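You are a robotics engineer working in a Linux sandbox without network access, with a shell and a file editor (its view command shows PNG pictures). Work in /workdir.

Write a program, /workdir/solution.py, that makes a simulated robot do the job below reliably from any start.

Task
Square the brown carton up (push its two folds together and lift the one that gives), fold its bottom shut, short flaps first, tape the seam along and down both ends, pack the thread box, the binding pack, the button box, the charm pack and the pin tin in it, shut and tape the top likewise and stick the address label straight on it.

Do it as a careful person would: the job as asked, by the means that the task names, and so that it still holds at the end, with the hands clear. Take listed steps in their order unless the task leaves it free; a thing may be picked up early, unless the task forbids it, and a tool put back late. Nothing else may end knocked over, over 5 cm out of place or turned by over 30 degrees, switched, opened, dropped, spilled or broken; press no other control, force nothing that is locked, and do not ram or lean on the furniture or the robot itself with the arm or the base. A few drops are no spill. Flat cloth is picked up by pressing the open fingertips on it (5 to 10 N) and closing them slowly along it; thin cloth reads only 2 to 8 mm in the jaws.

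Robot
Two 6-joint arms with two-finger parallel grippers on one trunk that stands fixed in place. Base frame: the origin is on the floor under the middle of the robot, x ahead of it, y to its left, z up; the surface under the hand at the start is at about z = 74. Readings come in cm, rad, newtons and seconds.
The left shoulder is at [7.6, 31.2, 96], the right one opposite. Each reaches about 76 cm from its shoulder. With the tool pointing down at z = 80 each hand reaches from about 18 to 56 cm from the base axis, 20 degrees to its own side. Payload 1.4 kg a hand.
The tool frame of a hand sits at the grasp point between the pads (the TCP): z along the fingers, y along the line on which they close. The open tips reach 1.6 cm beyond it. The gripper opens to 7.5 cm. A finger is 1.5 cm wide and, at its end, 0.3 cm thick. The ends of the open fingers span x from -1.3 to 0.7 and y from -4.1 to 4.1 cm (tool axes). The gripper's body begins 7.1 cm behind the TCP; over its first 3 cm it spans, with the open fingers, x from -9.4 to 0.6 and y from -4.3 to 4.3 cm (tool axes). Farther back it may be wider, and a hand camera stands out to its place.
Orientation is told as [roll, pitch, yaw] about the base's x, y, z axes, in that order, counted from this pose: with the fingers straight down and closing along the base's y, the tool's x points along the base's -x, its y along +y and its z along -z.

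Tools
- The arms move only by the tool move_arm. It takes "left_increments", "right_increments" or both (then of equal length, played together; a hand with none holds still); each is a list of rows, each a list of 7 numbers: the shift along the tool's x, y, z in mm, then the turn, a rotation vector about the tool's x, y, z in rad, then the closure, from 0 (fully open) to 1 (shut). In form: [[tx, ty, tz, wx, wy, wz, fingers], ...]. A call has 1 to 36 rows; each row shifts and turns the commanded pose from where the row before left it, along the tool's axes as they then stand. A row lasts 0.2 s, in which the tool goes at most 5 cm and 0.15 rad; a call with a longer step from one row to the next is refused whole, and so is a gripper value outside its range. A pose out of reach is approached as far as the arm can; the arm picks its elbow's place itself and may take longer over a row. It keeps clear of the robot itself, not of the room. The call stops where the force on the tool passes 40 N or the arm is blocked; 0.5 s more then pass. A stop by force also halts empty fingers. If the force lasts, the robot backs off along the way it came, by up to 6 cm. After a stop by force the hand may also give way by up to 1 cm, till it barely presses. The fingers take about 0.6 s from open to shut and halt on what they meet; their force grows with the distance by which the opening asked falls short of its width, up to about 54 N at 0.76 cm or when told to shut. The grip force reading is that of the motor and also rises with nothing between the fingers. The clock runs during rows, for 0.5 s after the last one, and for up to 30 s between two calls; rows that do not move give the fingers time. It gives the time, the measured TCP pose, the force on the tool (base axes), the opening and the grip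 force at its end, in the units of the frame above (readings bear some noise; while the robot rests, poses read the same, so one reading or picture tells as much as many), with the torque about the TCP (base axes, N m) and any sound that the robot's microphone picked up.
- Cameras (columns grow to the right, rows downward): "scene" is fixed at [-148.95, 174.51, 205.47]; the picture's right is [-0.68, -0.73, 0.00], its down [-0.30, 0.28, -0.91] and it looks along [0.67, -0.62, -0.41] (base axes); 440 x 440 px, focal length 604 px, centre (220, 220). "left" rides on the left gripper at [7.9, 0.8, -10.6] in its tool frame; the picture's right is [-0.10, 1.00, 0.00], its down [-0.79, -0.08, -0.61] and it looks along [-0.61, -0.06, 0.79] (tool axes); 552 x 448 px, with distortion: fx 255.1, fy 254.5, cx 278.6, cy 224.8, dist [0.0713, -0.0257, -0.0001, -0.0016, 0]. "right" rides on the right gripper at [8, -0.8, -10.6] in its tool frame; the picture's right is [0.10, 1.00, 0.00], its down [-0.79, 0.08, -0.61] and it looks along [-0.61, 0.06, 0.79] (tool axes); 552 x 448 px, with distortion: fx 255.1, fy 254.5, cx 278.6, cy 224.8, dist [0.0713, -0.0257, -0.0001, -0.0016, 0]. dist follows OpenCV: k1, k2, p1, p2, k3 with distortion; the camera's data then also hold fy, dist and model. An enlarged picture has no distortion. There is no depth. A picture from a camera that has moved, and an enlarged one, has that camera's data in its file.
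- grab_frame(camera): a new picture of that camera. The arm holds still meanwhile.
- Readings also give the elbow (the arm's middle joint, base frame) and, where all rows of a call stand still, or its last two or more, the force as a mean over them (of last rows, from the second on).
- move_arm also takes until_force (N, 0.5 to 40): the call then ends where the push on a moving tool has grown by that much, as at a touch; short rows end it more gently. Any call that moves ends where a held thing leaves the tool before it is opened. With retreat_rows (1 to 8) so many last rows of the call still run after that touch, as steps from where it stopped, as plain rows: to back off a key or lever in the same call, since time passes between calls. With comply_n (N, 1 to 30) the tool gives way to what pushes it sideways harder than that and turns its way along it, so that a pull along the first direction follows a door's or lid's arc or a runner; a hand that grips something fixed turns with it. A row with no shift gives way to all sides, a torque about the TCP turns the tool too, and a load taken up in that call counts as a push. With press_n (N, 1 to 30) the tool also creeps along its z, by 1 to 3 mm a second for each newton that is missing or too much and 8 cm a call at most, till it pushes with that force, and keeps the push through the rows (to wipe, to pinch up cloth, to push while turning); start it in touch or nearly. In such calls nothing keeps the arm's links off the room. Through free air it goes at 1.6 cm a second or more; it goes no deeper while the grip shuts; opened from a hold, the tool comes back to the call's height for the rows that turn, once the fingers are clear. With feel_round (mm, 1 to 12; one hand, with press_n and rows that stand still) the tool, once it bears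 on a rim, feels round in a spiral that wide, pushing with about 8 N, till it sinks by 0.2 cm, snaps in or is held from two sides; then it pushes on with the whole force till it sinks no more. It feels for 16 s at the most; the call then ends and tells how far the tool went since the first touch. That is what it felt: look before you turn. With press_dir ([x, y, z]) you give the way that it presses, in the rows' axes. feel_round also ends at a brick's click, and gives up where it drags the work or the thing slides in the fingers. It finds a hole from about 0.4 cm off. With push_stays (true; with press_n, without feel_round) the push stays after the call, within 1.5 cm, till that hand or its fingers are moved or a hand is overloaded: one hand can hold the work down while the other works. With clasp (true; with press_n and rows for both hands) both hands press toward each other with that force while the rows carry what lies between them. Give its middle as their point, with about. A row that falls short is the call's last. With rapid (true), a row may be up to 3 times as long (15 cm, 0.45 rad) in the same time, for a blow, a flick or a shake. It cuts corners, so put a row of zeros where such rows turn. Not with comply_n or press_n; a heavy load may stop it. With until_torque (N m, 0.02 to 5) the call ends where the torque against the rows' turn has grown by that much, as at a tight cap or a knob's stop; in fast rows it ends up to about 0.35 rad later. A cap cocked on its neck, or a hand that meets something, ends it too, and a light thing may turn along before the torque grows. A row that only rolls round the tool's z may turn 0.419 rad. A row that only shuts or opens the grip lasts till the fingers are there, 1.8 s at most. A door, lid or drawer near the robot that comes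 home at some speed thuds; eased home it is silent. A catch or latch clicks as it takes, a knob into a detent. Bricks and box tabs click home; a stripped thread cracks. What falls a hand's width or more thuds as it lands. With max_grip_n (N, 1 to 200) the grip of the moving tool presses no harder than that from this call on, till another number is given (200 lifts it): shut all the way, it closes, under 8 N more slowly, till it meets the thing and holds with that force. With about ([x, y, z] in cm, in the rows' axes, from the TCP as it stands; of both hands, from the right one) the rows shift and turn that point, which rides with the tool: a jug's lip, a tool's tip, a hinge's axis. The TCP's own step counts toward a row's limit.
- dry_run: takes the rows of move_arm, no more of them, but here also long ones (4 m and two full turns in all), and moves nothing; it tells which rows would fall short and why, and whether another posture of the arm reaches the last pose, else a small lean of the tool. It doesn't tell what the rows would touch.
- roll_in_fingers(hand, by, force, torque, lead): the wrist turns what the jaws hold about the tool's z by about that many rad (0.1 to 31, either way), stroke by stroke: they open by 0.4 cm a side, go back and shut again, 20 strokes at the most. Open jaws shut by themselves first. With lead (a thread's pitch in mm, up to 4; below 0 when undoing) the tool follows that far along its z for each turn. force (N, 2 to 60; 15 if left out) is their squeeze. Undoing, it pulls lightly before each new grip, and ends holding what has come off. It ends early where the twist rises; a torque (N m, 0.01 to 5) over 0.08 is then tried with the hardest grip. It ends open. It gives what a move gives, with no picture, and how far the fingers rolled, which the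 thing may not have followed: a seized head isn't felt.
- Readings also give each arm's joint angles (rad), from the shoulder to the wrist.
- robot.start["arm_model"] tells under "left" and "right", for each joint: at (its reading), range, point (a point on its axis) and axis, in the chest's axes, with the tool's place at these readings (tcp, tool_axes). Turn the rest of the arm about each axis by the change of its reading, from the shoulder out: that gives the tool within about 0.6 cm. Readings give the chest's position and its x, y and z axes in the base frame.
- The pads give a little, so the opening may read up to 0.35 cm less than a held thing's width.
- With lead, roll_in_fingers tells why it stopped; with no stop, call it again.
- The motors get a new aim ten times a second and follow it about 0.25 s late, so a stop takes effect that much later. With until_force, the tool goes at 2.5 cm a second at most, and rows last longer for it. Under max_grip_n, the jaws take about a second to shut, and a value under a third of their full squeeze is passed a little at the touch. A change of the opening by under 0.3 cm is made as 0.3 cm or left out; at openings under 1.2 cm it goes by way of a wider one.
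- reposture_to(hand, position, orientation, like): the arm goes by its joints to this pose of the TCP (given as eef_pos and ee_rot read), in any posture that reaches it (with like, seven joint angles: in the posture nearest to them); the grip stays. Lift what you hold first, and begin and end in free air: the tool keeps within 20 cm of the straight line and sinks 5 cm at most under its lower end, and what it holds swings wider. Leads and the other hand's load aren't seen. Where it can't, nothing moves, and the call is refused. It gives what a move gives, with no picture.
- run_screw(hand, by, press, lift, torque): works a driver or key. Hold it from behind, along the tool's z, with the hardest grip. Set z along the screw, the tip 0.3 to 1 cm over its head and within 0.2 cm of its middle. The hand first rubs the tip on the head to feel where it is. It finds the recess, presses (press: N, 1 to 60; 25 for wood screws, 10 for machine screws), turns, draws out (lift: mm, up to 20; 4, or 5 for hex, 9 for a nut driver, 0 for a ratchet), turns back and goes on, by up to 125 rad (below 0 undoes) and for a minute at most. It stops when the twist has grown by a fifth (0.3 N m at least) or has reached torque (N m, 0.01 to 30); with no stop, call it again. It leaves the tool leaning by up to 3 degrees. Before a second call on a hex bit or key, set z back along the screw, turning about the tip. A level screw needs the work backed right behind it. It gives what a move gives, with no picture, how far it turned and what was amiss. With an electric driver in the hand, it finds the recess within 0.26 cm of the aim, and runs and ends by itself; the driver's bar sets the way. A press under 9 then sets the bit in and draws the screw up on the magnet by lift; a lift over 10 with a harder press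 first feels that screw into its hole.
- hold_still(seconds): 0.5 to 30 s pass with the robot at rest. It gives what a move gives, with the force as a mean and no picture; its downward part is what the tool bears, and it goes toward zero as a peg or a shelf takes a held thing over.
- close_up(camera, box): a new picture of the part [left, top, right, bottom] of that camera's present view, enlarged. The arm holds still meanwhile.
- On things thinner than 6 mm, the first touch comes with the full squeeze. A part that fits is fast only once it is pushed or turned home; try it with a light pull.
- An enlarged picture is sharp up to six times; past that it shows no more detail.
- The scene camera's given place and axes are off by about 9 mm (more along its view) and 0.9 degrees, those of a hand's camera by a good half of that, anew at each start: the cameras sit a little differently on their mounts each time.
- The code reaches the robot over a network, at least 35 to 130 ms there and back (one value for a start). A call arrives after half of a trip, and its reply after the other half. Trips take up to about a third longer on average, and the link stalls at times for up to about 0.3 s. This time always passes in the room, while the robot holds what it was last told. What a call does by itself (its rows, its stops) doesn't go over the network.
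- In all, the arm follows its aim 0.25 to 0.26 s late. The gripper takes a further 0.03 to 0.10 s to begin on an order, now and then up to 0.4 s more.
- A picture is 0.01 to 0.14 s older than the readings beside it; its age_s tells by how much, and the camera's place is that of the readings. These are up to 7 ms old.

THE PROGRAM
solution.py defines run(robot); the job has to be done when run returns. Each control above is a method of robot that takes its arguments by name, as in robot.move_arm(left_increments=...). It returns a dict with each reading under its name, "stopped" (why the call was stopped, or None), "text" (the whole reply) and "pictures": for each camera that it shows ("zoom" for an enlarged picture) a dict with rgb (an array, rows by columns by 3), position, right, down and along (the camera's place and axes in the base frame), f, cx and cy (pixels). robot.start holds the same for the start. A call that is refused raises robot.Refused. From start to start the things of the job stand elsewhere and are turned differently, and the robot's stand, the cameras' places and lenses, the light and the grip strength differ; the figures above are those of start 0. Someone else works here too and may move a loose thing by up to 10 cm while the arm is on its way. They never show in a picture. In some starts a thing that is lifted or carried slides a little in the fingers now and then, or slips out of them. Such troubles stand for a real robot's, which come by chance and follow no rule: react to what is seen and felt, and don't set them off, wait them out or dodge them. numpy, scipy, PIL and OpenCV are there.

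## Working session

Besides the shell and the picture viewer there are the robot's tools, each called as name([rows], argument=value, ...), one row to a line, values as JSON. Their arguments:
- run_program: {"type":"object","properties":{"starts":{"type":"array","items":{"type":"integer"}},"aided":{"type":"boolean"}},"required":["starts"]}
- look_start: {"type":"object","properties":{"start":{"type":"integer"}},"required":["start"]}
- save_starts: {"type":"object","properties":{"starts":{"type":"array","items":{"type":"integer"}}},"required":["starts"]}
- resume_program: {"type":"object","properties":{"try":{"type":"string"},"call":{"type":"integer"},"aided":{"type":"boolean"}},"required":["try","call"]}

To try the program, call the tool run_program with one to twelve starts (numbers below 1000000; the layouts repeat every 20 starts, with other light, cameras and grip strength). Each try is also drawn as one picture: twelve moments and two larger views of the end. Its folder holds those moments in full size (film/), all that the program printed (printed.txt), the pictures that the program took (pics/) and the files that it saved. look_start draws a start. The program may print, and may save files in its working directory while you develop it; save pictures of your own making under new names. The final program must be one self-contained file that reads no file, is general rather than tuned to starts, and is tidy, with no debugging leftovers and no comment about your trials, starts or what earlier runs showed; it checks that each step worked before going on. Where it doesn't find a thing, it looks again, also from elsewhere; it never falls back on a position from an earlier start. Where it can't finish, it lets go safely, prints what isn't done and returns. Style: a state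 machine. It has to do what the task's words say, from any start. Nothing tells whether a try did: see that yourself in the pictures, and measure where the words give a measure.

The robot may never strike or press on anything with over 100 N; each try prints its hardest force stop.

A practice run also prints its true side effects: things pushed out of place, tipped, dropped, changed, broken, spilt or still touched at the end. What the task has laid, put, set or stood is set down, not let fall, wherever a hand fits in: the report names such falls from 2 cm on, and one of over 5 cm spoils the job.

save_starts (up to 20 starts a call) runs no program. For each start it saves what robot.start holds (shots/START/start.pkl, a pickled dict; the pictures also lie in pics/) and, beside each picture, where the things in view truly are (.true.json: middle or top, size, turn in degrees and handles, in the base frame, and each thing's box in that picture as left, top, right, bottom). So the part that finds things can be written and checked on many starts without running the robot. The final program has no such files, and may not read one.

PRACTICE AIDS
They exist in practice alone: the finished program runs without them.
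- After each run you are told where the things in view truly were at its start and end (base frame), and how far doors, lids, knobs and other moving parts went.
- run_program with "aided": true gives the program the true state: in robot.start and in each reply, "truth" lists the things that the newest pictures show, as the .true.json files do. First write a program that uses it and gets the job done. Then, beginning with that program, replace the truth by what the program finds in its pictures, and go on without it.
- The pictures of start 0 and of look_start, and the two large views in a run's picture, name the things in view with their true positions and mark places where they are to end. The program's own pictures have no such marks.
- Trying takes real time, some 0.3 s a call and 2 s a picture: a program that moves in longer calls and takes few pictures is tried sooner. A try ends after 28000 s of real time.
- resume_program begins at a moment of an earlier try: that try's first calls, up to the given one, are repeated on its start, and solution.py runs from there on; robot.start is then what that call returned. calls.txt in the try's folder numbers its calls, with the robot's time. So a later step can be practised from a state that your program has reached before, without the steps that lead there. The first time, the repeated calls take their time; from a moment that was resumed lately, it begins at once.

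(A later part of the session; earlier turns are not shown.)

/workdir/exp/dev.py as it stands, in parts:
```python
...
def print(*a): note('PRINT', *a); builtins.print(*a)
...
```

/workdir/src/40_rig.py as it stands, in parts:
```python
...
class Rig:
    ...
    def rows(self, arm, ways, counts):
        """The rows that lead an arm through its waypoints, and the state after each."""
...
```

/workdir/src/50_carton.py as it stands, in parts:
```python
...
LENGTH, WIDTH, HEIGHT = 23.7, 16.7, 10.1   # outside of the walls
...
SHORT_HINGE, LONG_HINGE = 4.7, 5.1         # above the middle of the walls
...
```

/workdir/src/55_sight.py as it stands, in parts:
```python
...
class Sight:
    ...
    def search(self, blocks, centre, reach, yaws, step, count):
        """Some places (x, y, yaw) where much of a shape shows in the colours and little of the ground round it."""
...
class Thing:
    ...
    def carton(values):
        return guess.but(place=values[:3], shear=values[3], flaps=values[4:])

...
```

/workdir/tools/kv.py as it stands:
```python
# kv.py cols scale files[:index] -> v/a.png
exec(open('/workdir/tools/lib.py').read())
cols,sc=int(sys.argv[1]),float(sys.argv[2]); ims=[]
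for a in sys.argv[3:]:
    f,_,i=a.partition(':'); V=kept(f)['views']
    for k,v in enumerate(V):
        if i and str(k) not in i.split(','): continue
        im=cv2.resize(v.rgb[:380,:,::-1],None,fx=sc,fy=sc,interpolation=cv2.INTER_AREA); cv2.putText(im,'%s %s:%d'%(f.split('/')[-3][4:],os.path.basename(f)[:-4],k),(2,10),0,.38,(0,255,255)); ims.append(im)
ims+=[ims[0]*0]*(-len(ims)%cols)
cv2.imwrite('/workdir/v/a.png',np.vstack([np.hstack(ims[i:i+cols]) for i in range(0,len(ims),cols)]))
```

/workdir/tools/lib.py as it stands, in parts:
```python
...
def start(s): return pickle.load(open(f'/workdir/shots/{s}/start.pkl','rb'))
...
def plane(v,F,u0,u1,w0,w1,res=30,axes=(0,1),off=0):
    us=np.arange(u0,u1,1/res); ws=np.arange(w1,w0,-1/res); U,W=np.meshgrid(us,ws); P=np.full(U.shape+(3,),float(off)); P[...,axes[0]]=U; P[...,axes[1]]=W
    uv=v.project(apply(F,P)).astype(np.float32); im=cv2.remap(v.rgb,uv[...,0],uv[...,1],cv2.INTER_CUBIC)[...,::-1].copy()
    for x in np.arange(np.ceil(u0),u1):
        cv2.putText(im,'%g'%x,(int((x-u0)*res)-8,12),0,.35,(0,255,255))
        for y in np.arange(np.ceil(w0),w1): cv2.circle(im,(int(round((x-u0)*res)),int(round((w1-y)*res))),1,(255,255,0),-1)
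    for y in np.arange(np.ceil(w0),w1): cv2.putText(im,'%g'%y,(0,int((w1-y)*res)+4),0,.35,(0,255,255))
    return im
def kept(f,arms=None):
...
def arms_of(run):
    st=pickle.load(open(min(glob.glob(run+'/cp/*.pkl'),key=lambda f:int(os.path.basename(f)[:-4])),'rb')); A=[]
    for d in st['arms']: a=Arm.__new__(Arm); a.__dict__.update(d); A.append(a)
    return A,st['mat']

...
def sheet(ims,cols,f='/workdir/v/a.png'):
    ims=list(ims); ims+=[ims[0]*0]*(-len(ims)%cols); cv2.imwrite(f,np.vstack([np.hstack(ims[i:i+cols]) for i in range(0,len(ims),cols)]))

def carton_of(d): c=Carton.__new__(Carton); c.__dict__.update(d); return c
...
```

View /workdir/runs/065_start26/film.png

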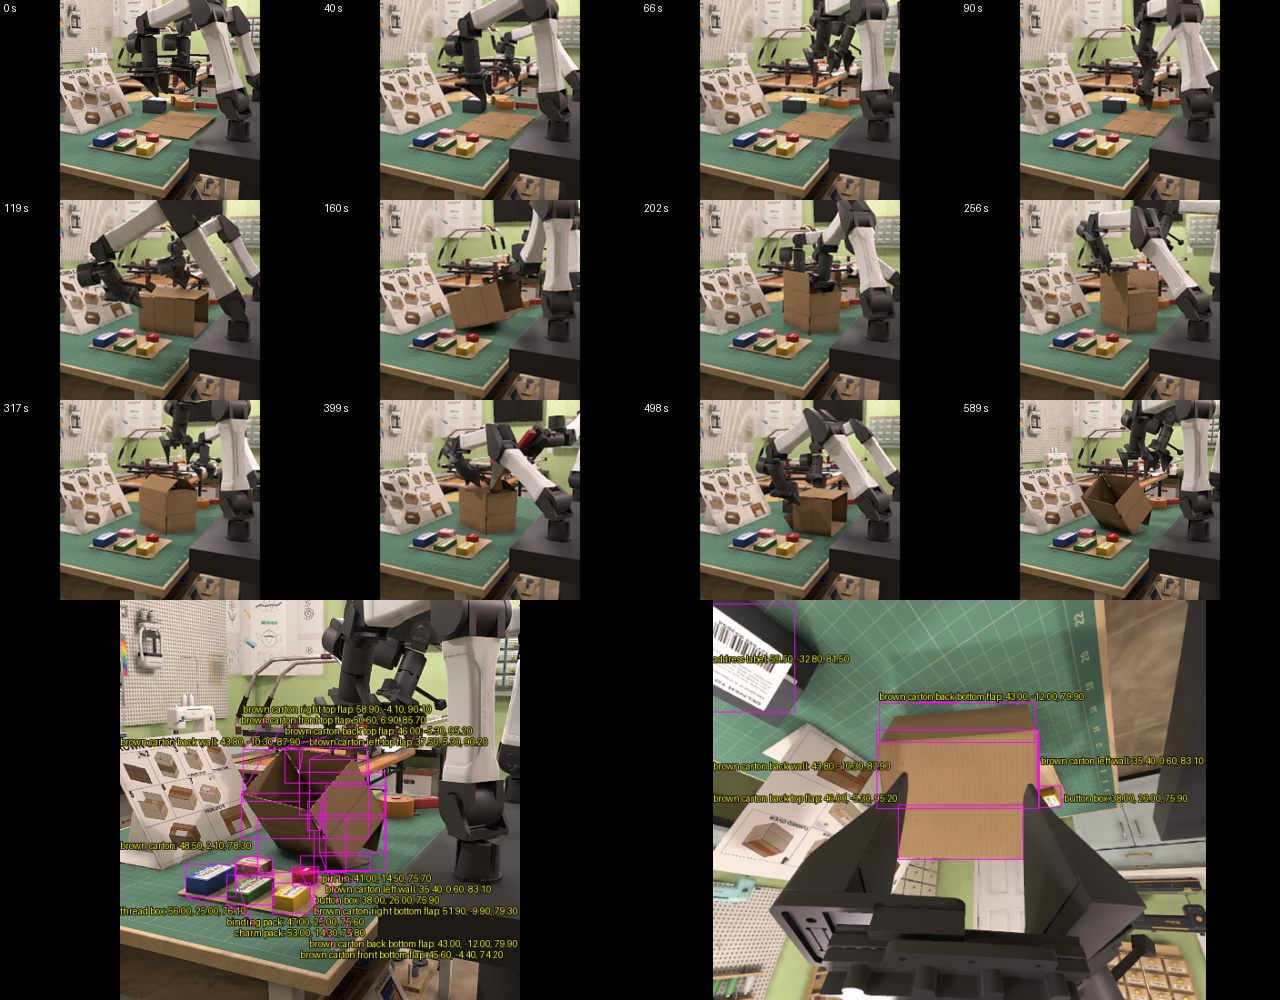

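```bash
cd /workdir && sed -n 28,66p runs/065_start26/log.txt | cut -c1-200; for D in runs/065_start*; do echo "$D $(grep -E ' cut |snap' $D/log.txt | awk '{printf "%s:%s%s ",$1,$2,$NF}') | $(grep gundown $D/log.txt | sed 's/.*off//' | tr '\n' '|')"; done | cut -c1-330
```

```text
119 STATE 1 5 move_carton 1
119 shift left 3 (45.33 -1.19 98.2) (0.47 -0.33 -0.82)
128 STATE 1 5 inspect 3
133 carton stands (43.48 -8.79 147.7) sh 2 fl (90 91 -2 0) un (0 0 0 0) q (263 0.86) | err (0.04 0.16 -0.72) sh 0 (-1 -0 -1 1) res 0.10
133 STATE 1 5 fold_long 1
169 STATE 1 5 inspect 4
175 carton stands (43.91 -8.31 147.2) sh 2 fl (89 91 47 62) un (0 0 0 0) q (272 0.85) | err (0.1 0.11 -0.81) sh -0 (-3 -0 -1 11) res 0.08
175 STATE 1 5 tape 1
177    find tape gun (37.86 -55.04 40.12) 146 0.86 0.91 -0.18  err (-0.03 0.08 0 0.12)
181 gun 2.18
183    held gunup red tape gun off (0.23 -0.14 -0.35) tilt 1 yaw 0.05 2.18
185 shut (0.68 -0.17 0.39)
189 roll (-13.05 1.45 96) (-12.81 0.17 1.56) (0.07 -0.51 1.28) 2.18 83.34
190 roll (-13.05 2.95 96) (-12.68 0.1 3.05) (0.11 -0.82 1.13) 2.18 83.29
191 roll (-13.05 4.25 96) (-12.51 0.16 4.33) (0.17 -1.27 0.95) 2.18 82.90
192 roll (-13.05 4.55 96) (-12.78 -0.15 5.09) (0.13 -1.06 0.7) 2.18 83.88
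193 roll (-13.05 6.65 95) (-12.98 0.08 6.59) (0.06 -0.68 0.36) 2.18 85.17
194 roll (-9.8 6.65 92) (-9.72 -0.2 6.91) (-0.03 -0.35 0.19) 2.18 88.39
195 roll (-9 6.65 90) (-9.75 -0.16 6.62) (0.26 -0.06 0.24) 2.18 88.77
196 roll (-9 6.65 90) (-9.72 -0.16 6.65) (0.54 0.22 0.47) 2.18 88.59
197 roll (-9 6.65 90) (-9.71 -0.11 6.65) (0.82 0.38 0.65) 2.18 88.57
198 roll (-7 6.65 88) (-7.95 -0.02 6.66) (1.24 0.27 0.79) 2.18 86.33
199 roll (-7 6.65 88) (-7.44 0.08 6.64) (1.46 -0.08 0.71) 2.18 87.07
200 roll (-4.5 6.65 84) (-4.06 0.03 6.6) (1.36 -0.14 0.63) 2.18 84.44
205    ! heard: snap
205 roll (-1.5 6.65 76) (-0.83 -0.07 6.62) (1.13 0.22 0.05) 2.18 77.17
206 roll (1.5 6.65 68) (1.86 0.15 6.58) (0.92 -0.4 -0.44) 2.18 68.87
207 roll (4.5 6.65 59) (4.77 0.03 6.62) (0.74 -0.7 -0.69) 2.18 59.47
208 roll (7.5 6.65 51) (8.06 -0.05 6.61) (0.41 -1.03 -0.96) 2.18 52.01
209 roll (10 6.65 45) (10.46 -0.23 6.62) (0.53 -0.48 -0.63) 2.18 45.75
213 roll (10.6 6.65 45) (10.86 0.05 6.42) (-0.16 -0.86 -0.73) 2.18 45.52
214 roll (13.65 6.45 43) (13.98 0.25 5.8) (-0.08 -0.67 -0.19) 2.18 43.49
215 roll (13.75 4.85 41) (13.93 -0.21 4.84) (0.02 -0.28 -0.01) 2.18 41.35
216 roll (13.65 3.15 40) (13.8 0.2 3.23) (-1.32 -2.27 -1.37) 2.18 40.31
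217 roll (13.05 2.95 40) (13.28 0.5 2.48) (-0.95 -1.51 -2.17) 2.18 39.79
218 roll (13.05 2.25 40) (13.2 0.41 1.75) (-1.83 -2.93 -2.93) 2.18 39.59
219 roll (13.05 1.05 40) (13.22 0.1 0.76) (-1.89 -3.05 -2.91) 2.18 39.66
220 roll (13.05 -0.05 40) (13.18 0.1 -0.17) (-2.18 -3.5 -3.19) 2.18 39.55
226 cut 72
runs/065_start10 201:!snap 201:cut52 443:!rip 473:!rip 475:!snap 475:cut52  |  (0.17 -0.22 0.05) tilt 0 yaw -0.07 2.20| (0.25 -0.23 -0.37) tilt 0 yaw -0.56 2.20| (0.3 -0.28 -0.36) tilt 0 yaw -0.22 2.20| (0.26 -0.18 -0.12) tilt 0 yaw 0.94 2.20|
runs/065_start11 200:!snap 200:cut52 492:!rip 494:!snap 494:cut52  |  (-0.06 0.02 0.04) tilt 0 yaw -0.99 2.18| (0.12 0.12 0.01) tilt 1 yaw -0.66 2.18| (-0.01 0.08 -0.29) tilt 1 yaw -0.91 2.18| (0.29 -0.12 -0.3) tilt 1 yaw -1.28 2.18|
runs/065_start13 200:!snap 200:cut52 456:!rip 489:!rip 491:!snap 491:cut52  |  (-0.02 -0.12 0.05) tilt 0 yaw 0.14 2.17| (0.02 -0.06 -0.5) tilt 3 yaw 0.04 2.17| (0.12 -0.08 -0.14) tilt 0 yaw 0.16 2.17| (-0.03 -0.19 -0.08) tilt 0 yaw -0.02 2.17|
runs/065_start14 200:!snap 200:cut52 470:!rip 472:!snap 472:cut52  |  (0.13 -0.07 0.08) tilt 0 yaw -0.87 2.18| (0.15 0.08 0.02) tilt 0 yaw -0.05 2.18| (0.15 0.04 -0.23) tilt 1 yaw -0.08 2.18| (0.09 -0.19 -0.16) tilt 1 yaw -0.33 2.18|
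runs/065_start15 203:!snap 203:cut52 461:!rip 492:!rip 494:!snap 494:cut52  |  (0.11 -0.18 0.18) tilt 0 yaw 0.21 2.19| (0.2 -0.18 -0.28) tilt 0 yaw -0.14 2.19| (0.36 -0.11 -0.16) tilt 1 yaw -0.18 2.19| (0.38 -0.16 -0.25) tilt 1 yaw 0.12 2.19|
runs/065_start20 220:!snap 220:cut52 464:!rip 496:!rip 498:!snap 498:cut52  |  (-0 0.02 0.14) tilt 0 yaw 0.10 2.17| (0.21 -0.03 -0.14) tilt 0 yaw -0.85 2.17| (0.3 -0.09 -0.11) tilt 0 yaw -1.13 2.17| (-0.14 -0.1 0.17) tilt 0 yaw -0.61 2.17|
runs/065_start21 222:!rip 226:!snap 226:cut52 470:!rip 500:!rip 502:!snap 502:cut52  |  (-0.12 0.16 0.08) tilt 0 yaw 0.16 2.18| (0.12 0.03 0.04) tilt 0 yaw -0.91 2.18| (0.22 0.08 0.23) tilt 1 yaw -0.96 2.18| (0.01 -0.28 0.09) tilt 0 yaw -0.99 2.18|
runs/065_start23 223:!snap 223:cut52 465:!rip 495:!rip 497:!snap 497:cut52  |  (0.12 -0.09 -0.14) tilt 0 yaw 0.18 2.18| (0.1 -0.2 0.04) tilt 0 yaw -0.07 2.18| (0.47 -0.13 -0.05) tilt 1 yaw 0.07 2.18| (0.5 -0.15 0.09) tilt 0 yaw -0.27 2.18|
runs/065_start26 205:!snap 226:cut72  |  (0 0.03 0.03) tilt 0 yaw -0.04 2.18| (0.56 -0.04 -1.12) tilt 8 yaw -0.33 2.18|
runs/065_start8 216:!snap 216:cut52 507:!rip 509:!snap 509:cut52  |  (0.22 0.07 0.04) tilt 0 yaw 0.06 2.19| (0.22 -0.03 -0.01) tilt 1 yaw -0.94 2.19| (-0.06 -0.04 0.04) tilt 1 yaw -1.04 2.19| (-0.03 -0.07 0.35) tilt 1 yaw -0.94 2.19|
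```

```bash
cd /workdir && ls runs/065_start26/k runs/065_start26/film | tr '\n' ' '; python3 tools/kv.py 2 1 runs/065_start26/k/243_carton.pkl runs/065_start26/k/183_gunup.pkl runs/065_start26/k/233_gundown.pkl; for D in runs/065_start*; do echo "$D $(grep -E 'roll \(-13.05 1.45' $D/log.txt | awk '{printf "%s ",$NF}') $(grep -B8 -E 'STATE . . tape' $D/log.txt | grep 'carton stands' | sed 's/.*stands//; s/sh.*//' | tr '\n' ' ')"; done
```

```text
runs/065_start26/film: 00_0s.png 01_40s.png 02_66s.png 03_90s.png 04_119s.png 05_160s.png 06_202s.png 07_256s.png 08_317s.png 09_399s.png 10_498s.png 11_589s.png  runs/065_start26/k: 027_carton.pkl 027_survey.pkl 029_find.pkl 035_gunup.pkl 037_gundown.pkl 046_carton.pkl 064_carton.pkl 082_carton.pkl 097_carton.pkl 119_carton.pkl 133_carton.pkl 175_carton.pkl 177_find.pkl 183_gunup.pkl 233_gundown.pkl 243_carton.pkl 258_carton.pkl 273_carton.pkl 281_carton.pkl 289_carton.pkl 297_carton.pkl 305_carton.pkl runs/065_start10 82.34 82.55   (42.85 -9.6 145.1)   (43.56 -9.22 148)   (43.9 -8.74 147.9)   (43.98 -8.29 148.9)   (43.88 -8.25 149.1)   (44.26 -7.41 146.3)  
runs/065_start11 83.07 83.26   (42.76 -9.54 145.3)   (43.63 -9.12 147.8)   (43.85 -9.1 148.9)   (44.08 -8.34 148.7)   (43.16 -8.68 150.7)   (43.07 -8.44 150.3)  
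runs/065_start13 82.57 82.72   (43.2 -9.45 144.7)   (43.94 -9.19 148.1)   (44.23 -8.73 147.8)   (43.9 -8.35 149.1)   (43.22 -8.57 149.9)   (42.95 -8.48 150.5)   (42.97 -8.49 150.4)  
runs/065_start14 82.75 83.47   (43.2 -10.13 146.5)   (43.7 -9.27 149)   (43.81 -9.59 150.5)   (43.95 -8.37 149.3)   (43.47 -8.59 149.4)   (43.17 -8.43 150.4)  
runs/065_start15 82.74 83.33   (43.12 -9.81 144.4)   (43.87 -8.91 148.7)   (44.33 -8.39 147.6)   (44.11 -8.09 149)   (43.79 -8.03 149.6)   (43.75 -7.94 150.2)  
runs/065_start20 82.98 83.56   (43.05 -9.86 144.7)   (43.68 -9.11 148.4)   (43.45 -9.41 149.5)   (44.12 -8.28 148.9)   (43.64 -8.44 149.3)   (43.1 -7.8 148.4)  
runs/065_start21 82.90 83.16   (42.97 -9.81 146.6)   (43.71 -8.77 148)   (44.11 -8.36 147.5)   (44.18 -8.1 148.9)   (43.77 -8.14 149.5)   (43.59 -7.76 147.6)  
runs/065_start23 82.92 83.64   (42.59 -8.48 146.4)   (43.59 -8.76 148.1)   (44.4 -8.44 146.3)   (44.21 -8.35 148.9)   (44.1 -8.36 148.7)   (43.93 -7.42 146.6)  
runs/065_start26 83.34   (42.26 -9.06 145.4)   (43.48 -8.79 147.7)   (43.91 -8.31 147.2)  
runs/065_start8 83.14 83.45   (42.83 -9.3 146.3)   (43.49 -8.72 147.3)   (44.23 -8.28 146.2)   (44.21 -8.15 148.6)   (43.63 -8.42 150.2)   (43.98 -7.5 146.9)  
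```

View /workdir/v/a.png

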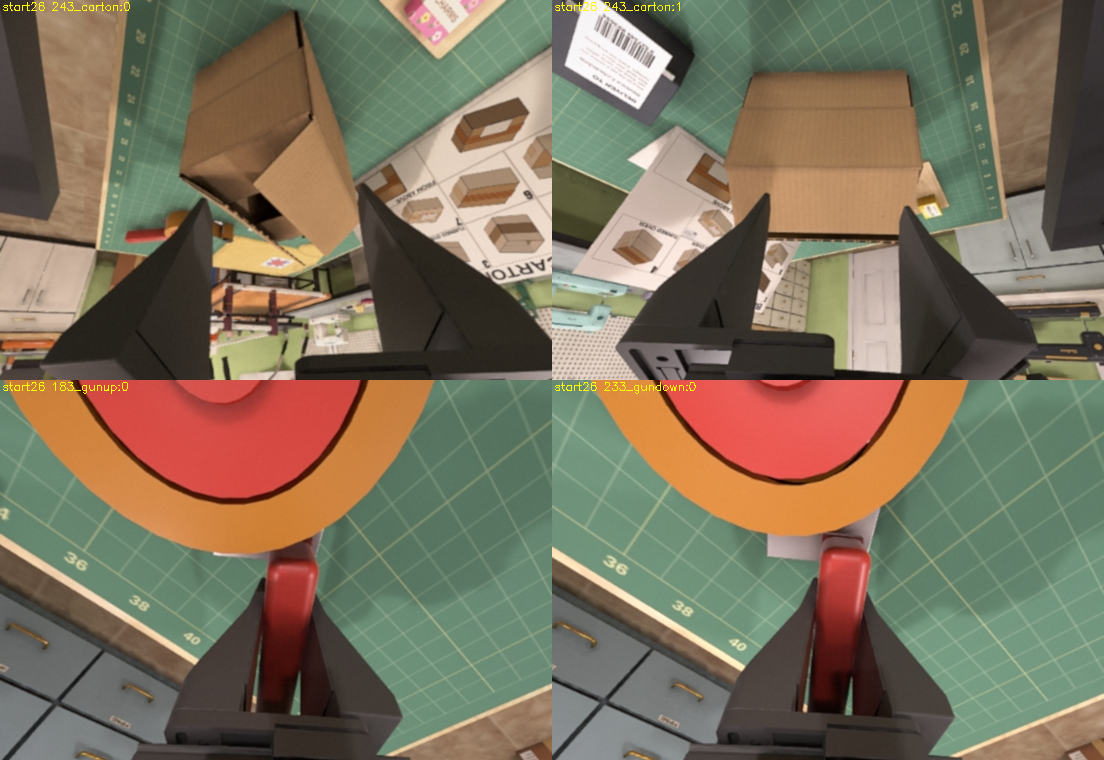

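```bash
cd /workdir && python3 tools/kv.py 2 1 runs/065_start26/k/258_carton.pkl && python3 - <<'E'
import cv2,numpy as np
a=cv2.imread('v/a.png'); f=[cv2.imread('runs/065_start26/film/'+n) for n in ('09_399s.png','10_498s.png')]
print(f[0].shape)
b=np.hstack([cv2.resize(x[120:400,60:380],(552,483),interpolation=cv2.INTER_CUBIC) for x in f]); cv2.imwrite('v/a.png',np.vstack([a,b]))
E
sed -n 184,207p runs/065_start26/calls.txt | tr '\n' ';'; ls runs/065_start26
```

```text
(400, 640, 3)
184 330.6 s move_arm;185 336.4 s move_arm;186 344.4 s move_arm;187 348.4 s move_arm;188 352.8 s move_arm;189 353.9 s move_arm;190 354.9 s move_arm;191 355.8 s move_arm;192 357.8 s move_arm;193 359.0 s move_arm;194 360.7 s move_arm;195 363.5 s move_arm;196 364.3 s move_arm;197 365.0 s move_arm;198 366.4 s move_arm;199 367.1 s move_arm;200 368.9 s move_arm;201 372.3 s move_arm;202 373.5 s move_arm;203 377.3 s move_arm;204 380.6 s move_arm;205 382.8 s move_arm;206 385.0 s move_arm;207 387.1 s move_arm;calls.txt
cp
film
film.png
k
log.txt
pics
printed.txt
solution.py
```

View /workdir/v/a.png

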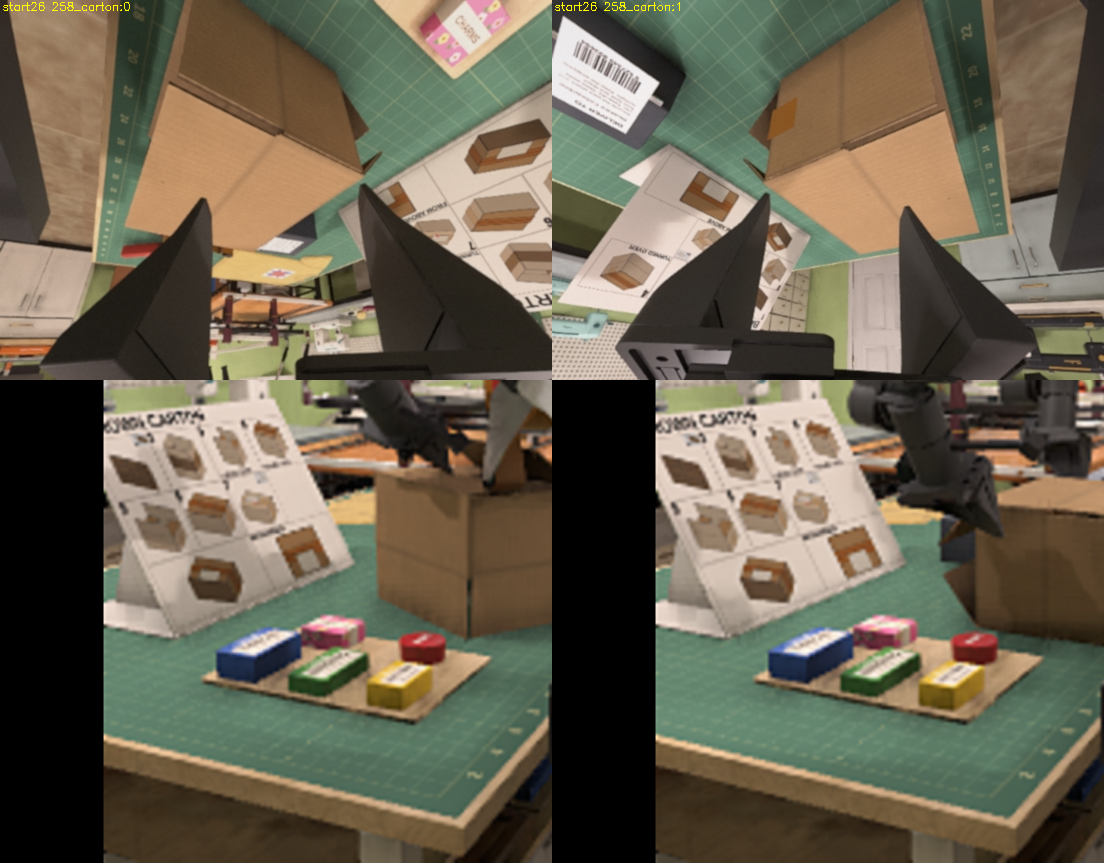

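```bash
cd /workdir && python3 - <<'E'
import glob,re
for f in sorted(glob.glob('runs/06[35]_*/log.txt')):
    out=[]
    for l in open(f):
        m=re.search(r'(\d+) +held (\w+) (.*) off \((.*)\) tilt (\d+) yaw (\S+)',l)
        if m:
            o=[float(x) for x in m[4].split()]; t=int(m[5])
            exp={'thread box':24,'binding pack':24,'charm pack':24,'button box':6,'pin tin':5}.get(m[3],0) if m[2]=='entry' else 0
            if max(map(abs,o))>.5 or abs(t-exp)>2: out.append(f'{m[1]}:{m[2]} {m[3][:7]} {o} t{t}')
    print(f[5:16],out)
E
cat > /tmp/t.py <<'E'
exec(open('/workdir/tools/lib.py').read())
run='runs/065_start26'; A=arms_of(run)[0]; d=kept(run+'/k/258_carton.pkl',A); c=carton_of(d['found'])
sheet([plane(d['views'][1],c.frame,-9,9,-7,7,30,(1,2),-LENGTH/2)],1)
E
python3 /tmp/t.py
```

```text
063_start0/ []
063_start1/ []
063_start12 []
063_start2/ []
063_start3/ []
063_start4/ []
063_start6/ ['321:entry button  [-0.16, -0.08, -0.22] t3']
063_start7/ []
065_start10 []
065_start11 []
065_start13 ['206:gundown red tap [0.02, -0.06, -0.5] t3', '279:entry binding [-0.04, -0.32, -0.19] t28', '318:entry charm p [-0.28, -0.1, -0.42] t29']
065_start14 []
065_start15 []
065_start20 []
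065_start21 []
065_start23 ['280:lifted thread  [0.06, 0.1, -0.19] t3']
065_start26 ['233:gundown red tap [0.56, -0.04, -1.12] t8']
065_start8/ []
```

View /workdir/v/a.png

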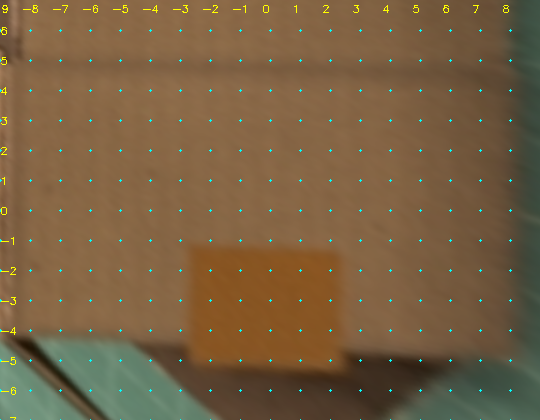

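```bash
cd /workdir && python3 - <<'E'
import glob,re
for f in sorted(glob.glob('runs/065_*/log.txt')):
    L=open(f).read().split('\n'); rows=[]
    for l in L:
        if ' shut (' in l: rows.append([l.split('shut')[1]])
        m=re.search(r'roll \((\S+) (\S+) \S+\) \((\S+) (\S+) (\S+)\)',l)
        if m and float(m[1])<0: rows[-1].append('%.1f/%.1f/%.1f'%(float(m[3]),float(m[4]),float(m[5])))
    for r in rows[:1]: print(f[14:16],' '.join(r))
E
```

```text
10  (0.61 -0.39 0.26) -12.5/-0.1/1.6 -12.5/0.0/3.0 -12.5/0.1/4.3 -12.6/0.1/5.1 -13.3/-0.2/6.7 -9.9/-0.1/6.9 -10.0/-0.1/6.6 -10.0/-0.1/6.6 -9.9/-0.1/6.6 -7.3/0.2/6.6 -4.2/0.1/6.6 -1.0/0.0/6.6
11  (0.52 -0.39 0.23) -12.8/-0.1/1.5 -12.8/0.0/2.9 -12.7/0.1/4.3 -12.7/0.1/4.9 -13.4/-0.3/6.8 -10.0/-0.0/6.8 -9.8/-0.1/6.5 -9.8/-0.1/6.5 -9.8/-0.1/6.5 -7.5/-0.2/6.5 -7.4/-0.1/6.5 -4.0/0.3/6.5 -0.9/-0.1/6.5
13  (0.59 -0.49 0.33) -12.4/0.0/1.7 -12.5/0.1/3.2 -12.5/0.0/4.3 -12.4/0.1/5.0 -13.3/-0.2/6.8 -9.9/-0.1/6.9 -9.8/-0.0/6.3 -9.7/0.1/6.2 -9.7/0.1/6.3 -7.4/0.1/6.3 -4.4/0.1/6.2 -0.7/0.2/6.2
14  (0.69 -0.61 0.35) -12.4/-0.0/1.6 -12.4/0.0/3.1 -12.4/0.0/4.2 -12.4/0.0/5.0 -13.3/-0.1/6.8 -9.8/-0.1/6.9 -9.5/0.1/6.2 -9.5/0.1/6.2 -8.1/0.1/6.2 -7.8/0.1/6.2 -6.9/0.0/6.2 -4.0/-0.0/6.2 -0.5/0.2/6.1
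15  (0.71 -0.49 0.24) -12.5/-0.1/1.6 -12.5/0.0/3.1 -12.4/0.1/4.4 -12.6/-0.0/5.0 -13.1/-0.2/6.8 -9.7/-0.0/6.8 -9.9/-0.2/6.6 -9.8/-0.1/6.6 -9.6/0.1/6.6 -7.6/0.1/6.6 -7.2/0.0/6.6 -4.1/-0.0/6.6 -0.9/-0.1/6.5
20  (0.66 -0.46 0.38) -12.8/-0.2/1.7 -12.8/-0.1/3.1 -12.8/-0.1/4.3 -12.7/0.1/4.8 -13.3/-0.1/6.8 -9.8/-0.2/6.8 -9.6/0.0/6.3 -9.6/-0.0/6.3 -9.6/-0.0/6.4 -7.9/-0.1/6.3 -7.6/-0.1/6.3 -6.9/-0.0/6.3 -4.2/0.0/6.3 -0.6/-0.1/6.3
21  (0.62 -0.46 0.5) -12.6/0.0/1.4 -12.5/0.0/2.9 -12.4/0.1/4.2 -12.6/0.0/4.8 -13.2/-0.1/6.5 -10.0/0.0/7.0 -10.0/-0.2/6.6 -9.9/-0.1/6.6 -9.8/-0.0/6.6 -7.2/0.2/6.6 -4.4/0.1/6.6 -0.9/0.1/6.6
23  (0.6 -0.55 0.28) -12.5/0.0/1.7 -12.5/0.0/3.1 -12.5/0.0/4.4 -12.6/-0.1/5.2 -13.1/-0.0/6.8 -9.9/-0.1/7.0 -9.5/0.0/6.4 -8.3/0.0/6.4 -7.8/-0.0/6.4 -7.2/0.0/6.4 -4.0/0.1/6.4 -0.5/0.1/6.3
26  (0.68 -0.17 0.39) -12.8/0.2/1.6 -12.7/0.1/3.0 -12.5/0.2/4.3 -12.8/-0.1/5.1 -13.0/0.1/6.6 -9.7/-0.2/6.9 -9.8/-0.2/6.6 -9.7/-0.2/6.7 -9.7/-0.1/6.7 -8.0/-0.0/6.7 -7.4/0.1/6.6 -4.1/0.0/6.6 -0.8/-0.1/6.6
8/  (0.6 -0.63 0.12) -12.6/-0.1/1.8 -12.6/-0.0/3.3 -12.6/-0.1/4.4 -12.7/-0.0/5.1 -13.3/-0.0/6.7 -9.8/-0.2/7.0 -9.6/0.1/6.4 -9.6/0.1/6.4 -9.5/-0.0/6.4 -7.6/-0.1/6.4 -7.5/-0.1/6.4 -4.1/0.1/6.3 -0.4/0.1/6.3
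```

```bash
cd /workdir && cat > solution.py <<'E'
def run(robot):
    for cam in ("right", "left"):
        r = robot.grab_frame(camera=cam)
        for t in r["truth"]:
            if "gun" in t["name"]: print(cam, {k: t[k] for k in ("centre", "yaw", "tilt")})
    print([l for l in robot.start["text"].split("\n") if l.startswith(("heard", "right_eef", "right_ee_rot", "right_wrist", "right_grasp", "right_torque"))])
E
```

```text
(no output)
```

resume_program(try="065_start26", call=200, aided=true)

```text
start 26: the program ran to its end; ended at 369 s after 2 calls; force stops 0; side effects: kit carton back bottom is still touched; kit carton front bottom is still touched; kit gun is still touched; picture: runs/066_start26/film.png
truly, at the start (base frame, cm): brown carton middle [40.9, -4.7, 74.2], turned -93.0 degrees; thread box middle [56.0, 25.0, 76.1], turned -90.0 degrees; brown carton inside top [36.4, -4.5, 82.3], turned -93.0 degrees; binding pack middle [47.0, 25.0, 75.6], turned -90.0 degrees; button box middle [38.0, 26.0, 75.9], turned -90.0 degrees; charm pack middle [53.0, 14.3, 75.8], turned -90.0 degrees; pin tin middle [41.0, 14.5, 75.7], turned -90.0 degrees; address label middle [59.5, -32.8, 81.5], turned -83.0 degrees; brown carton front bottom flap middle [31.8, -4.2, 74.2], turned to 0.0 degrees (shut 90.0, open 0.0); brown carton left bottom flap middle [32.4, -0.7, 74.8], turned to 0.0 degrees (shut 90.0, open 0.0); brown carton left wall middle [41.1, -1.2, 74.8], turned to 2.0 degrees (shut 90.0, open 0.0); brown carton back bottom flap middle [30.9, -20.2, 75.1], turned to 0.0 degrees (shut 90.0, open 0.0); order board middle [47.0, 20.5, 74.3], turned -90.0 degrees; brown carton back wall middle [40.0, -20.7, 75.1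], turned to 178.0 degrees (shut 90.0, open 0.0); brown carton left top flap middle [49.8, -1.6, 74.8], turned to 0.0 degrees (shut 90.0, open 0.0); brown carton front top flap middle [50.0, -5.2, 74.2], turned to 0.0 degrees (shut 90.0, open 0.0)
truly, at the end (base frame, cm): brown carton middle [40.0, -14.6, 87.1], turned -32.0 degrees; thread box middle [56.0, 25.0, 76.1], turned -90.0 degrees; brown carton inside top [44.4, -7.7, 91.6], turned -32.0 degrees; binding pack middle [47.0, 25.0, 75.6], turned -90.0 degrees; button box middle [38.0, 26.0, 75.9], turned -90.0 degrees; charm pack middle [53.0, 14.3, 75.8], turned -90.0 degrees; pin tin middle [41.0, 14.5, 75.7], turned -90.0 degrees; brown carton left bottom flap middle [38.1, -4.0, 91.7], turned to 91.6 degrees (shut 90.0, open 0.0); brown carton left wall middle [34.8, -1.7, 87.1], turned to 87.6 degrees (shut 90.0, open 0.0); red tape gun middle [51.7, -11.7, 108.2], turned 10.0 degrees; brown carton front bottom flap middle [42.2, -11.2, 92.2], turned to 90.3 degrees (shut 90.0, open 0.0); brown carton back bottom flap middle [47.1, -4.6, 92.2], turned to 90.3 degrees (shut 90.0, open 0.0); brown carton back wall middle [49.3, -1.1, 87.1], turned to 92.4 degrees (shut 90.0, open 0.0); brown carton left top flap middle [34.8, -1.7, 78.4], turned to 0.0 degrees (shut 90.0, open 0.0); brown carton back top flap middle [49.2, -1.2, 78.0], turned to 1.7 degrees (shut 90.0, open 0.0); brown carton right wall middle [54.6, -14.1, 87.1], turned to 87.6 degrees (shut 90.0, open 0.0)
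truly, parts that move: brown carton front bottom flap turns from 90 (shut) to 0 (open) degrees: 0 at the start, -2.7 to 90.3 on the way, 90.3 at the end; brown carton left bottom flap turns from 90 (shut) to 0 (open) degrees: 0 at the start, 0 to 152.9 on the way, 91.6 at the end; brown carton left wall turns from 90 (shut) to 0 (open) degrees: 2 at the start, 2 to 135 on the way, 87.6 at the end; brown carton back bottom flap turns from 90 (shut) to 0 (open) degrees: 0 at the start, -3.2 to 90.3 on the way, 90.3 at the end; brown carton back wall turns from 90 (shut) to 0 (open) degrees: 178 at the start, 45 to 178 on the way, 92.4 at the end; brown carton left top flap turns from 90 (shut) to 0 (open) degrees: 0 at the start, 0 to 0 on the way, 0 at the end; brown carton front top flap turns from 90 (shut) to 0 (open) degrees: 0 at the start, 0 to 4.1 on the way, 0.7 at the end; brown carton back top flap turns from 90 (shut) to 0 (open) degrees: 0 at the start, -0.1 to 3.8 on the way, 1.7 at the end
right {'centre': [51.7, -11.7, 108.2], 'yaw': 10.0, 'tilt': 95}
left {'centre': [51.7, -11.7, 108.2], 'yaw': 10.0, 'tilt': 95}
['right_eef_pos: [49.64, -10.62, 112.95]', 'right_ee_rot: [-0.27, -1.463, 1.283]', 'right_wrist_force: [0.3, -1.3, 6.4]', 'right_torque: [-0.02, 0.06, -0.01]', 'right_grasp_force: 57.0']
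```

```bash
cd /workdir && ls runs/066_start26/pics runs/066_start26/film; python3 - <<'E'
import cv2,glob,numpy as np
f=sorted(glob.glob('runs/066_start26/pics/*.png')); print(f)
cv2.imwrite('v/a.png',np.hstack([cv2.imread(x) for x in f[-2:]]))
E
```

```text
runs/066_start26/film:
00_0s.png
01_16s.png
02_53s.png
03_79s.png
04_96s.png
05_119s.png
06_152s.png
07_178s.png
08_216s.png
09_270s.png
10_317s.png
11_369s.png

runs/066_start26/pics:
236_right.json
236_right.png
237_left.json
237_left.png
['runs/066_start26/pics/236_right.png', 'runs/066_start26/pics/237_left.png']
```

View /workdir/v/a.png

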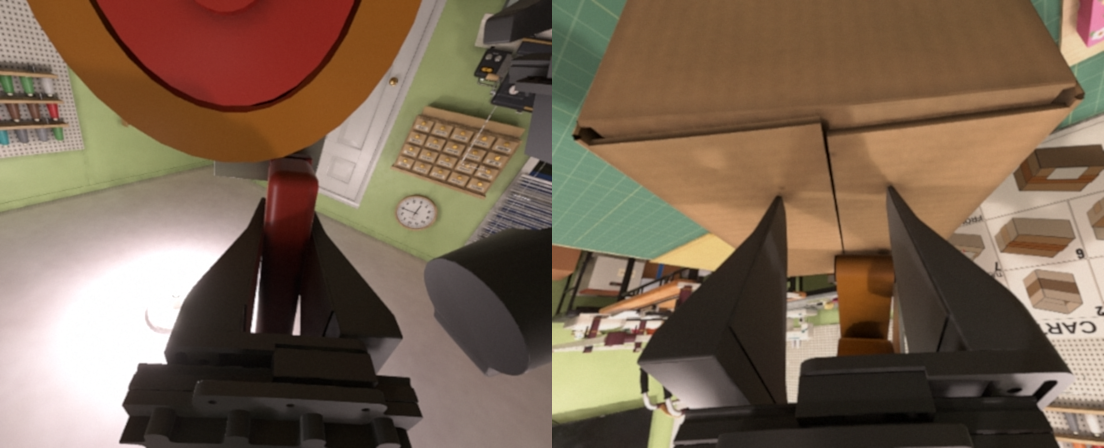

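```bash
cd /workdir
cat > /tmp/t.py <<'E'
exec(open('/workdir/tools/lib.py').read())
ims=[]
for s in (10,13,21,8):
    run='runs/065_start%d'%s; A=arms_of(run)[0]; D=[kept(f,A) for f in sorted(glob.glob(run+'/k/*carton.pkl'))[1:]]
    ly=[d for d in D if d['found']['lying'] and d['found']['under'][2]>45][0]; c=carton_of(ly['found'])
    ims+=[plane(ly['views'][1],c.frame,-6,6,-6,6,22,(1,2),-LENGTH/2),plane(ly['views'][0],c.frame,-6,6,-6,6,22,(1,2),LENGTH/2)]
    tp=[d for d in D if not d['found']['lying'] and d['found']['under'][2]>45 and d['found']['flaps'][2]>80][0]; c=carton_of(tp['found'])
    ims+=[plane(tp['views'][0],c.frame,-6,6,-6,6,22,(1,2),LENGTH/2),cv2.resize(plane(tp['views'][0],c.frame,-13,13,-6.5,6.5,20,(0,1),LONG_HINGE+.2),(528,264))]
cv2.imwrite('v/a.png',np.vstack([np.hstack(ims[i:i+4]) for i in range(0,len(ims),4)]))
E
python3 /tmp/t.py
```

```text
(no output)
```

View /workdir/v/a.png

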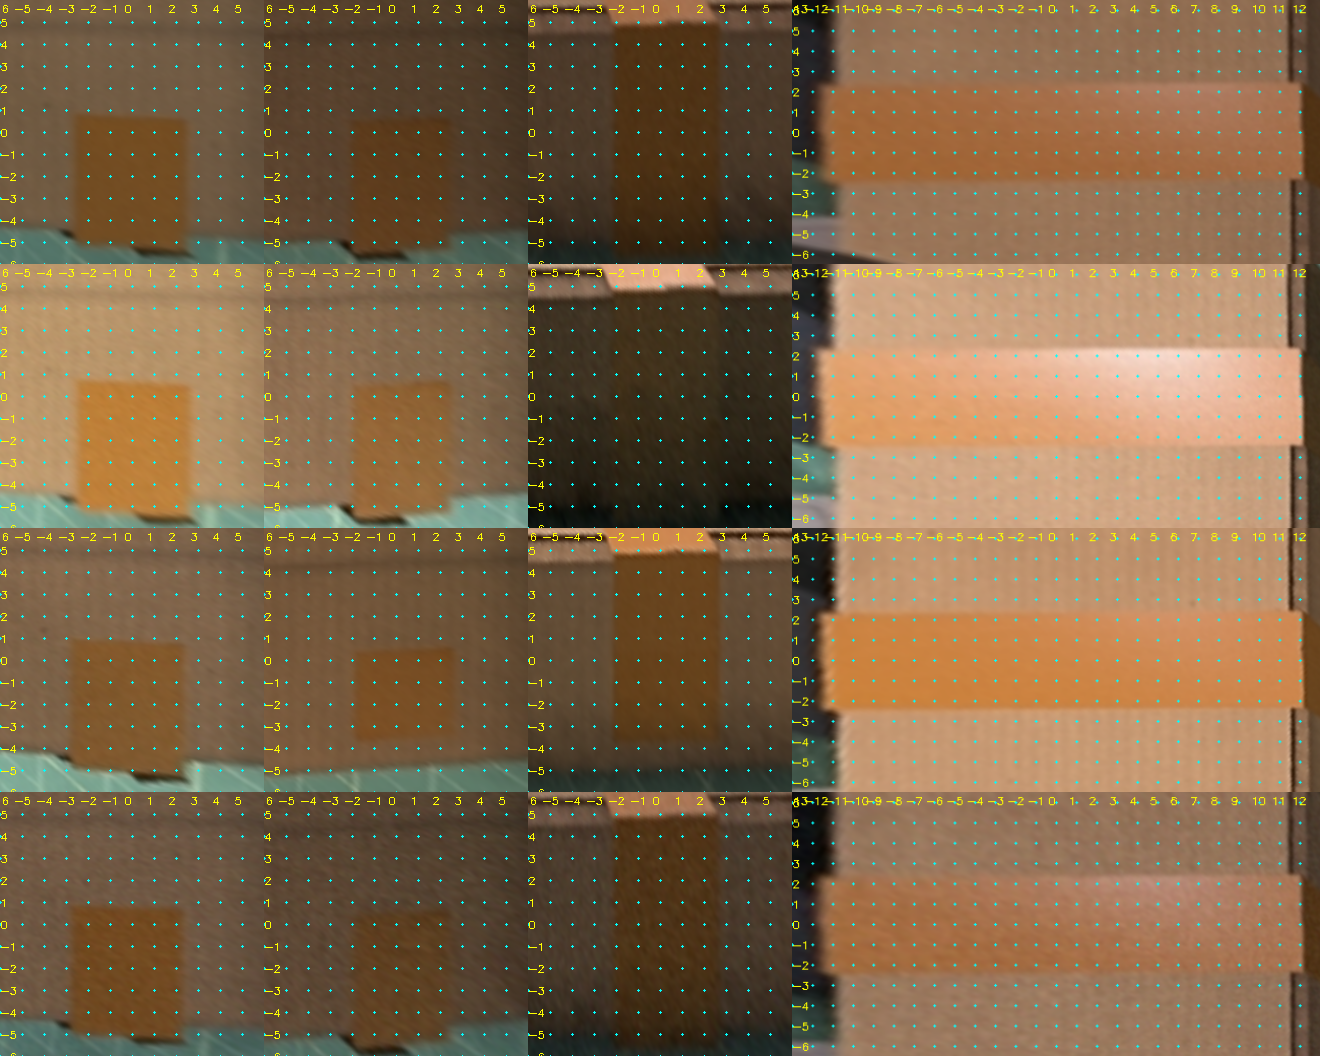

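```bash
cd /workdir && grep -E '^2(1[5-9]|2[0-7]) ' runs/065_start21/log.txt | cut -c1-140; python3 - <<'E'
import glob,re
for f in sorted(glob.glob('runs/065_*/log.txt')):
    L=open(f).read().split('\n'); rows=[]
    for l in L:
        if ' shut (' in l: rows.append([])
        m=re.search(r'roll \((\S+) (\S+) \S+\) \((\S+) (\S+) (\S+)\)',l)
        if m and float(m[1])>9: rows[-1].append('%.1f/%.1f'%(float(m[3]),float(m[5])))
        if 'snap' in l and rows[-1]: rows[-1].append('SNAP')
    for r in rows: print(f[14:16],' '.join(r))
E
```

```text
217 roll (10.6 6.65 45) (10.69 -0.01 6.35) (0.18 -0.27 -0.27) 2.18 45.47
218 roll (13.65 6.45 43) (13.92 -0.02 5.98) (0.53 0.43 0.36) 2.18 43.70
219 roll (13.75 4.85 41) (13.74 -0 4.75) (0.51 0.39 0.32) 2.18 41.46
220 roll (13.65 3.15 40) (13.71 -0.04 3.02) (0.48 0.41 0.33) 2.18 40.76
221 roll (13.05 2.95 40) (13.43 0.38 1.93) (0.21 0.31 -0.65) 2.18 40.88
222    ! heard: snap, rip
222 roll (13.05 2.25 40) (12.84 0.6 1.79) (-1.61 -2.42 -2.18) 2.18 39.77
223 roll (13.05 1.05 40) (12.82 0.18 0.83) (-2.17 -3.27 -2.67) 2.18 39.72
224 roll (13.05 -0.05 40) (12.8 0.08 -0.22) (-2.45 -3.69 -2.91) 2.18 39.62
226    ! heard: snap
226 cut 52
10 10.5/6.5 10.7/6.5 13.8/6.1 13.9/5.0 13.7/3.3 13.1/2.3 12.6/1.9 12.6/1.0 12.6/-0.1 SNAP
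10 10.7/6.5 10.8/6.6 13.7/6.2 13.9/5.0 13.9/3.2 13.2/2.4 13.1/1.9 13.1/0.8 SNAP 13.1/-0.1 SNAP
11 10.0/6.6 10.9/6.3 13.8/6.1 13.8/4.7 13.7/3.0 13.2/2.4 12.8/1.8 12.8/0.8 12.8/-0.3 SNAP
11 10.2/6.5 10.8/6.2 13.9/6.0 13.9/4.8 13.7/2.9 13.2/2.5 13.1/1.8 13.1/0.7 SNAP 13.2/-0.4 SNAP
13 10.5/6.2 11.1/6.1 13.8/6.1 13.9/4.4 13.7/2.8 13.1/2.3 12.5/1.6 12.5/0.6 12.5/-0.4 SNAP
13 10.5/6.2 11.0/6.1 13.8/5.7 13.8/4.5 13.7/2.8 13.1/2.1 13.0/1.5 13.0/0.4 SNAP 13.0/-0.6 SNAP
14 10.5/6.2 10.9/5.9 13.9/5.6 13.9/4.3 13.7/2.8 13.3/2.1 12.7/1.5 12.7/0.4 12.7/-0.5 SNAP
14 10.7/6.2 11.1/6.0 14.0/5.3 14.1/4.5 13.6/2.8 13.3/1.9 13.3/1.5 13.3/0.5 SNAP 13.3/-0.8 SNAP
15 10.2/6.4 10.8/6.5 13.9/5.9 14.0/5.1 13.8/3.1 13.2/2.6 12.7/1.9 12.6/0.9 12.6/-0.1 SNAP
15 10.1/6.5 10.7/6.5 13.8/5.9 13.9/4.9 13.7/3.1 13.2/2.1 13.2/1.7 13.1/0.7 SNAP 13.2/-0.3 SNAP
20 10.2/6.5 11.0/6.1 13.8/6.0 13.9/4.3 13.7/2.9 13.1/2.3 12.7/1.7 12.8/0.5 12.8/-0.6 SNAP
20 10.2/6.5 10.9/6.2 13.9/5.9 13.9/4.9 13.7/2.8 13.3/2.4 13.2/1.9 13.3/0.6 SNAP 13.3/-0.3 SNAP
21 10.3/6.4 10.7/6.3 13.9/6.0 13.7/4.8 13.7/3.0 13.4/1.9 SNAP 12.8/1.8 12.8/0.8 12.8/-0.2 SNAP
21 10.8/6.4 10.8/6.4 13.8/5.8 13.9/4.9 13.9/3.0 13.5/1.9 13.4/1.6 13.4/0.7 SNAP 13.4/-0.4 SNAP
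23 10.5/6.3 11.1/6.1 13.9/5.7 14.0/4.6 13.8/2.9 13.2/2.3 12.9/1.7 12.8/0.7 12.8/-0.5 SNAP
23 10.6/6.5 11.0/6.3 13.9/5.7 14.1/4.7 13.9/3.0 13.4/2.1 13.3/1.8 13.3/0.6 SNAP 13.4/-0.4 SNAP
26 10.5/6.6 10.9/6.4 14.0/5.8 13.9/4.8 13.8/3.2 13.3/2.5 13.2/1.8 13.2/0.8 13.2/-0.2
8/ 10.3/6.5 11.1/6.2 13.6/5.8 14.2/4.8 13.6/3.0 13.1/2.3 12.6/2.1 12.6/0.9 12.5/-0.3 SNAP
8/ 10.3/6.4 11.1/6.1 13.9/5.8 13.9/4.5 13.7/2.7 13.0/2.4 13.0/1.7 13.0/0.5 SNAP 13.0/-0.4 SNAP
```

```bash
cd /workdir && ls runs/065_start21/k | tr '\n' ' ' | cut -c150-400; cat > /tmp/t.py <<'E'
exec(open('/workdir/tools/lib.py').read())
ims=[]
for s in (21,10):
    run='runs/065_start%d'%s; A=arms_of(run)[0]; D=[kept(f,A) for f in sorted(glob.glob(run+'/k/*carton.pkl'))[1:]]
    tp=[d for d in D if not d['found']['lying'] and d['found']['under'][2]<45 and d['found']['flaps'][2]>80][0]; c=carton_of(tp['found'])
    ims+=[cv2.convertScaleAbs(plane(tp['views'][0],c.frame,-5,5,-3,7,36,(1,2),LENGTH/2),alpha=1.6),plane(tp['views'][0],c.frame,4,14,-5,5,36,(0,1),LONG_HINGE+.2),plane(tp['views'][1],c.frame,-14,-4,-5,5,36,(0,1),LONG_HINGE+.2)]
sheet(ims,3)
E
python3 /tmp/t.py
```

```text
arton.pkl 125_carton.pkl 139_carton.pkl 180_carton.pkl 182_find.pkl 188_gunup.pkl 233_gundown.pkl 243_carton.pkl 258_carton.pkl 274_carton.pkl 277_find.pkl 284_lifted.pkl 286_entry.pkl 294_inside.pkl 298_find.pkl 305_lifted.pkl 307_entry.pkl 315_insid
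```

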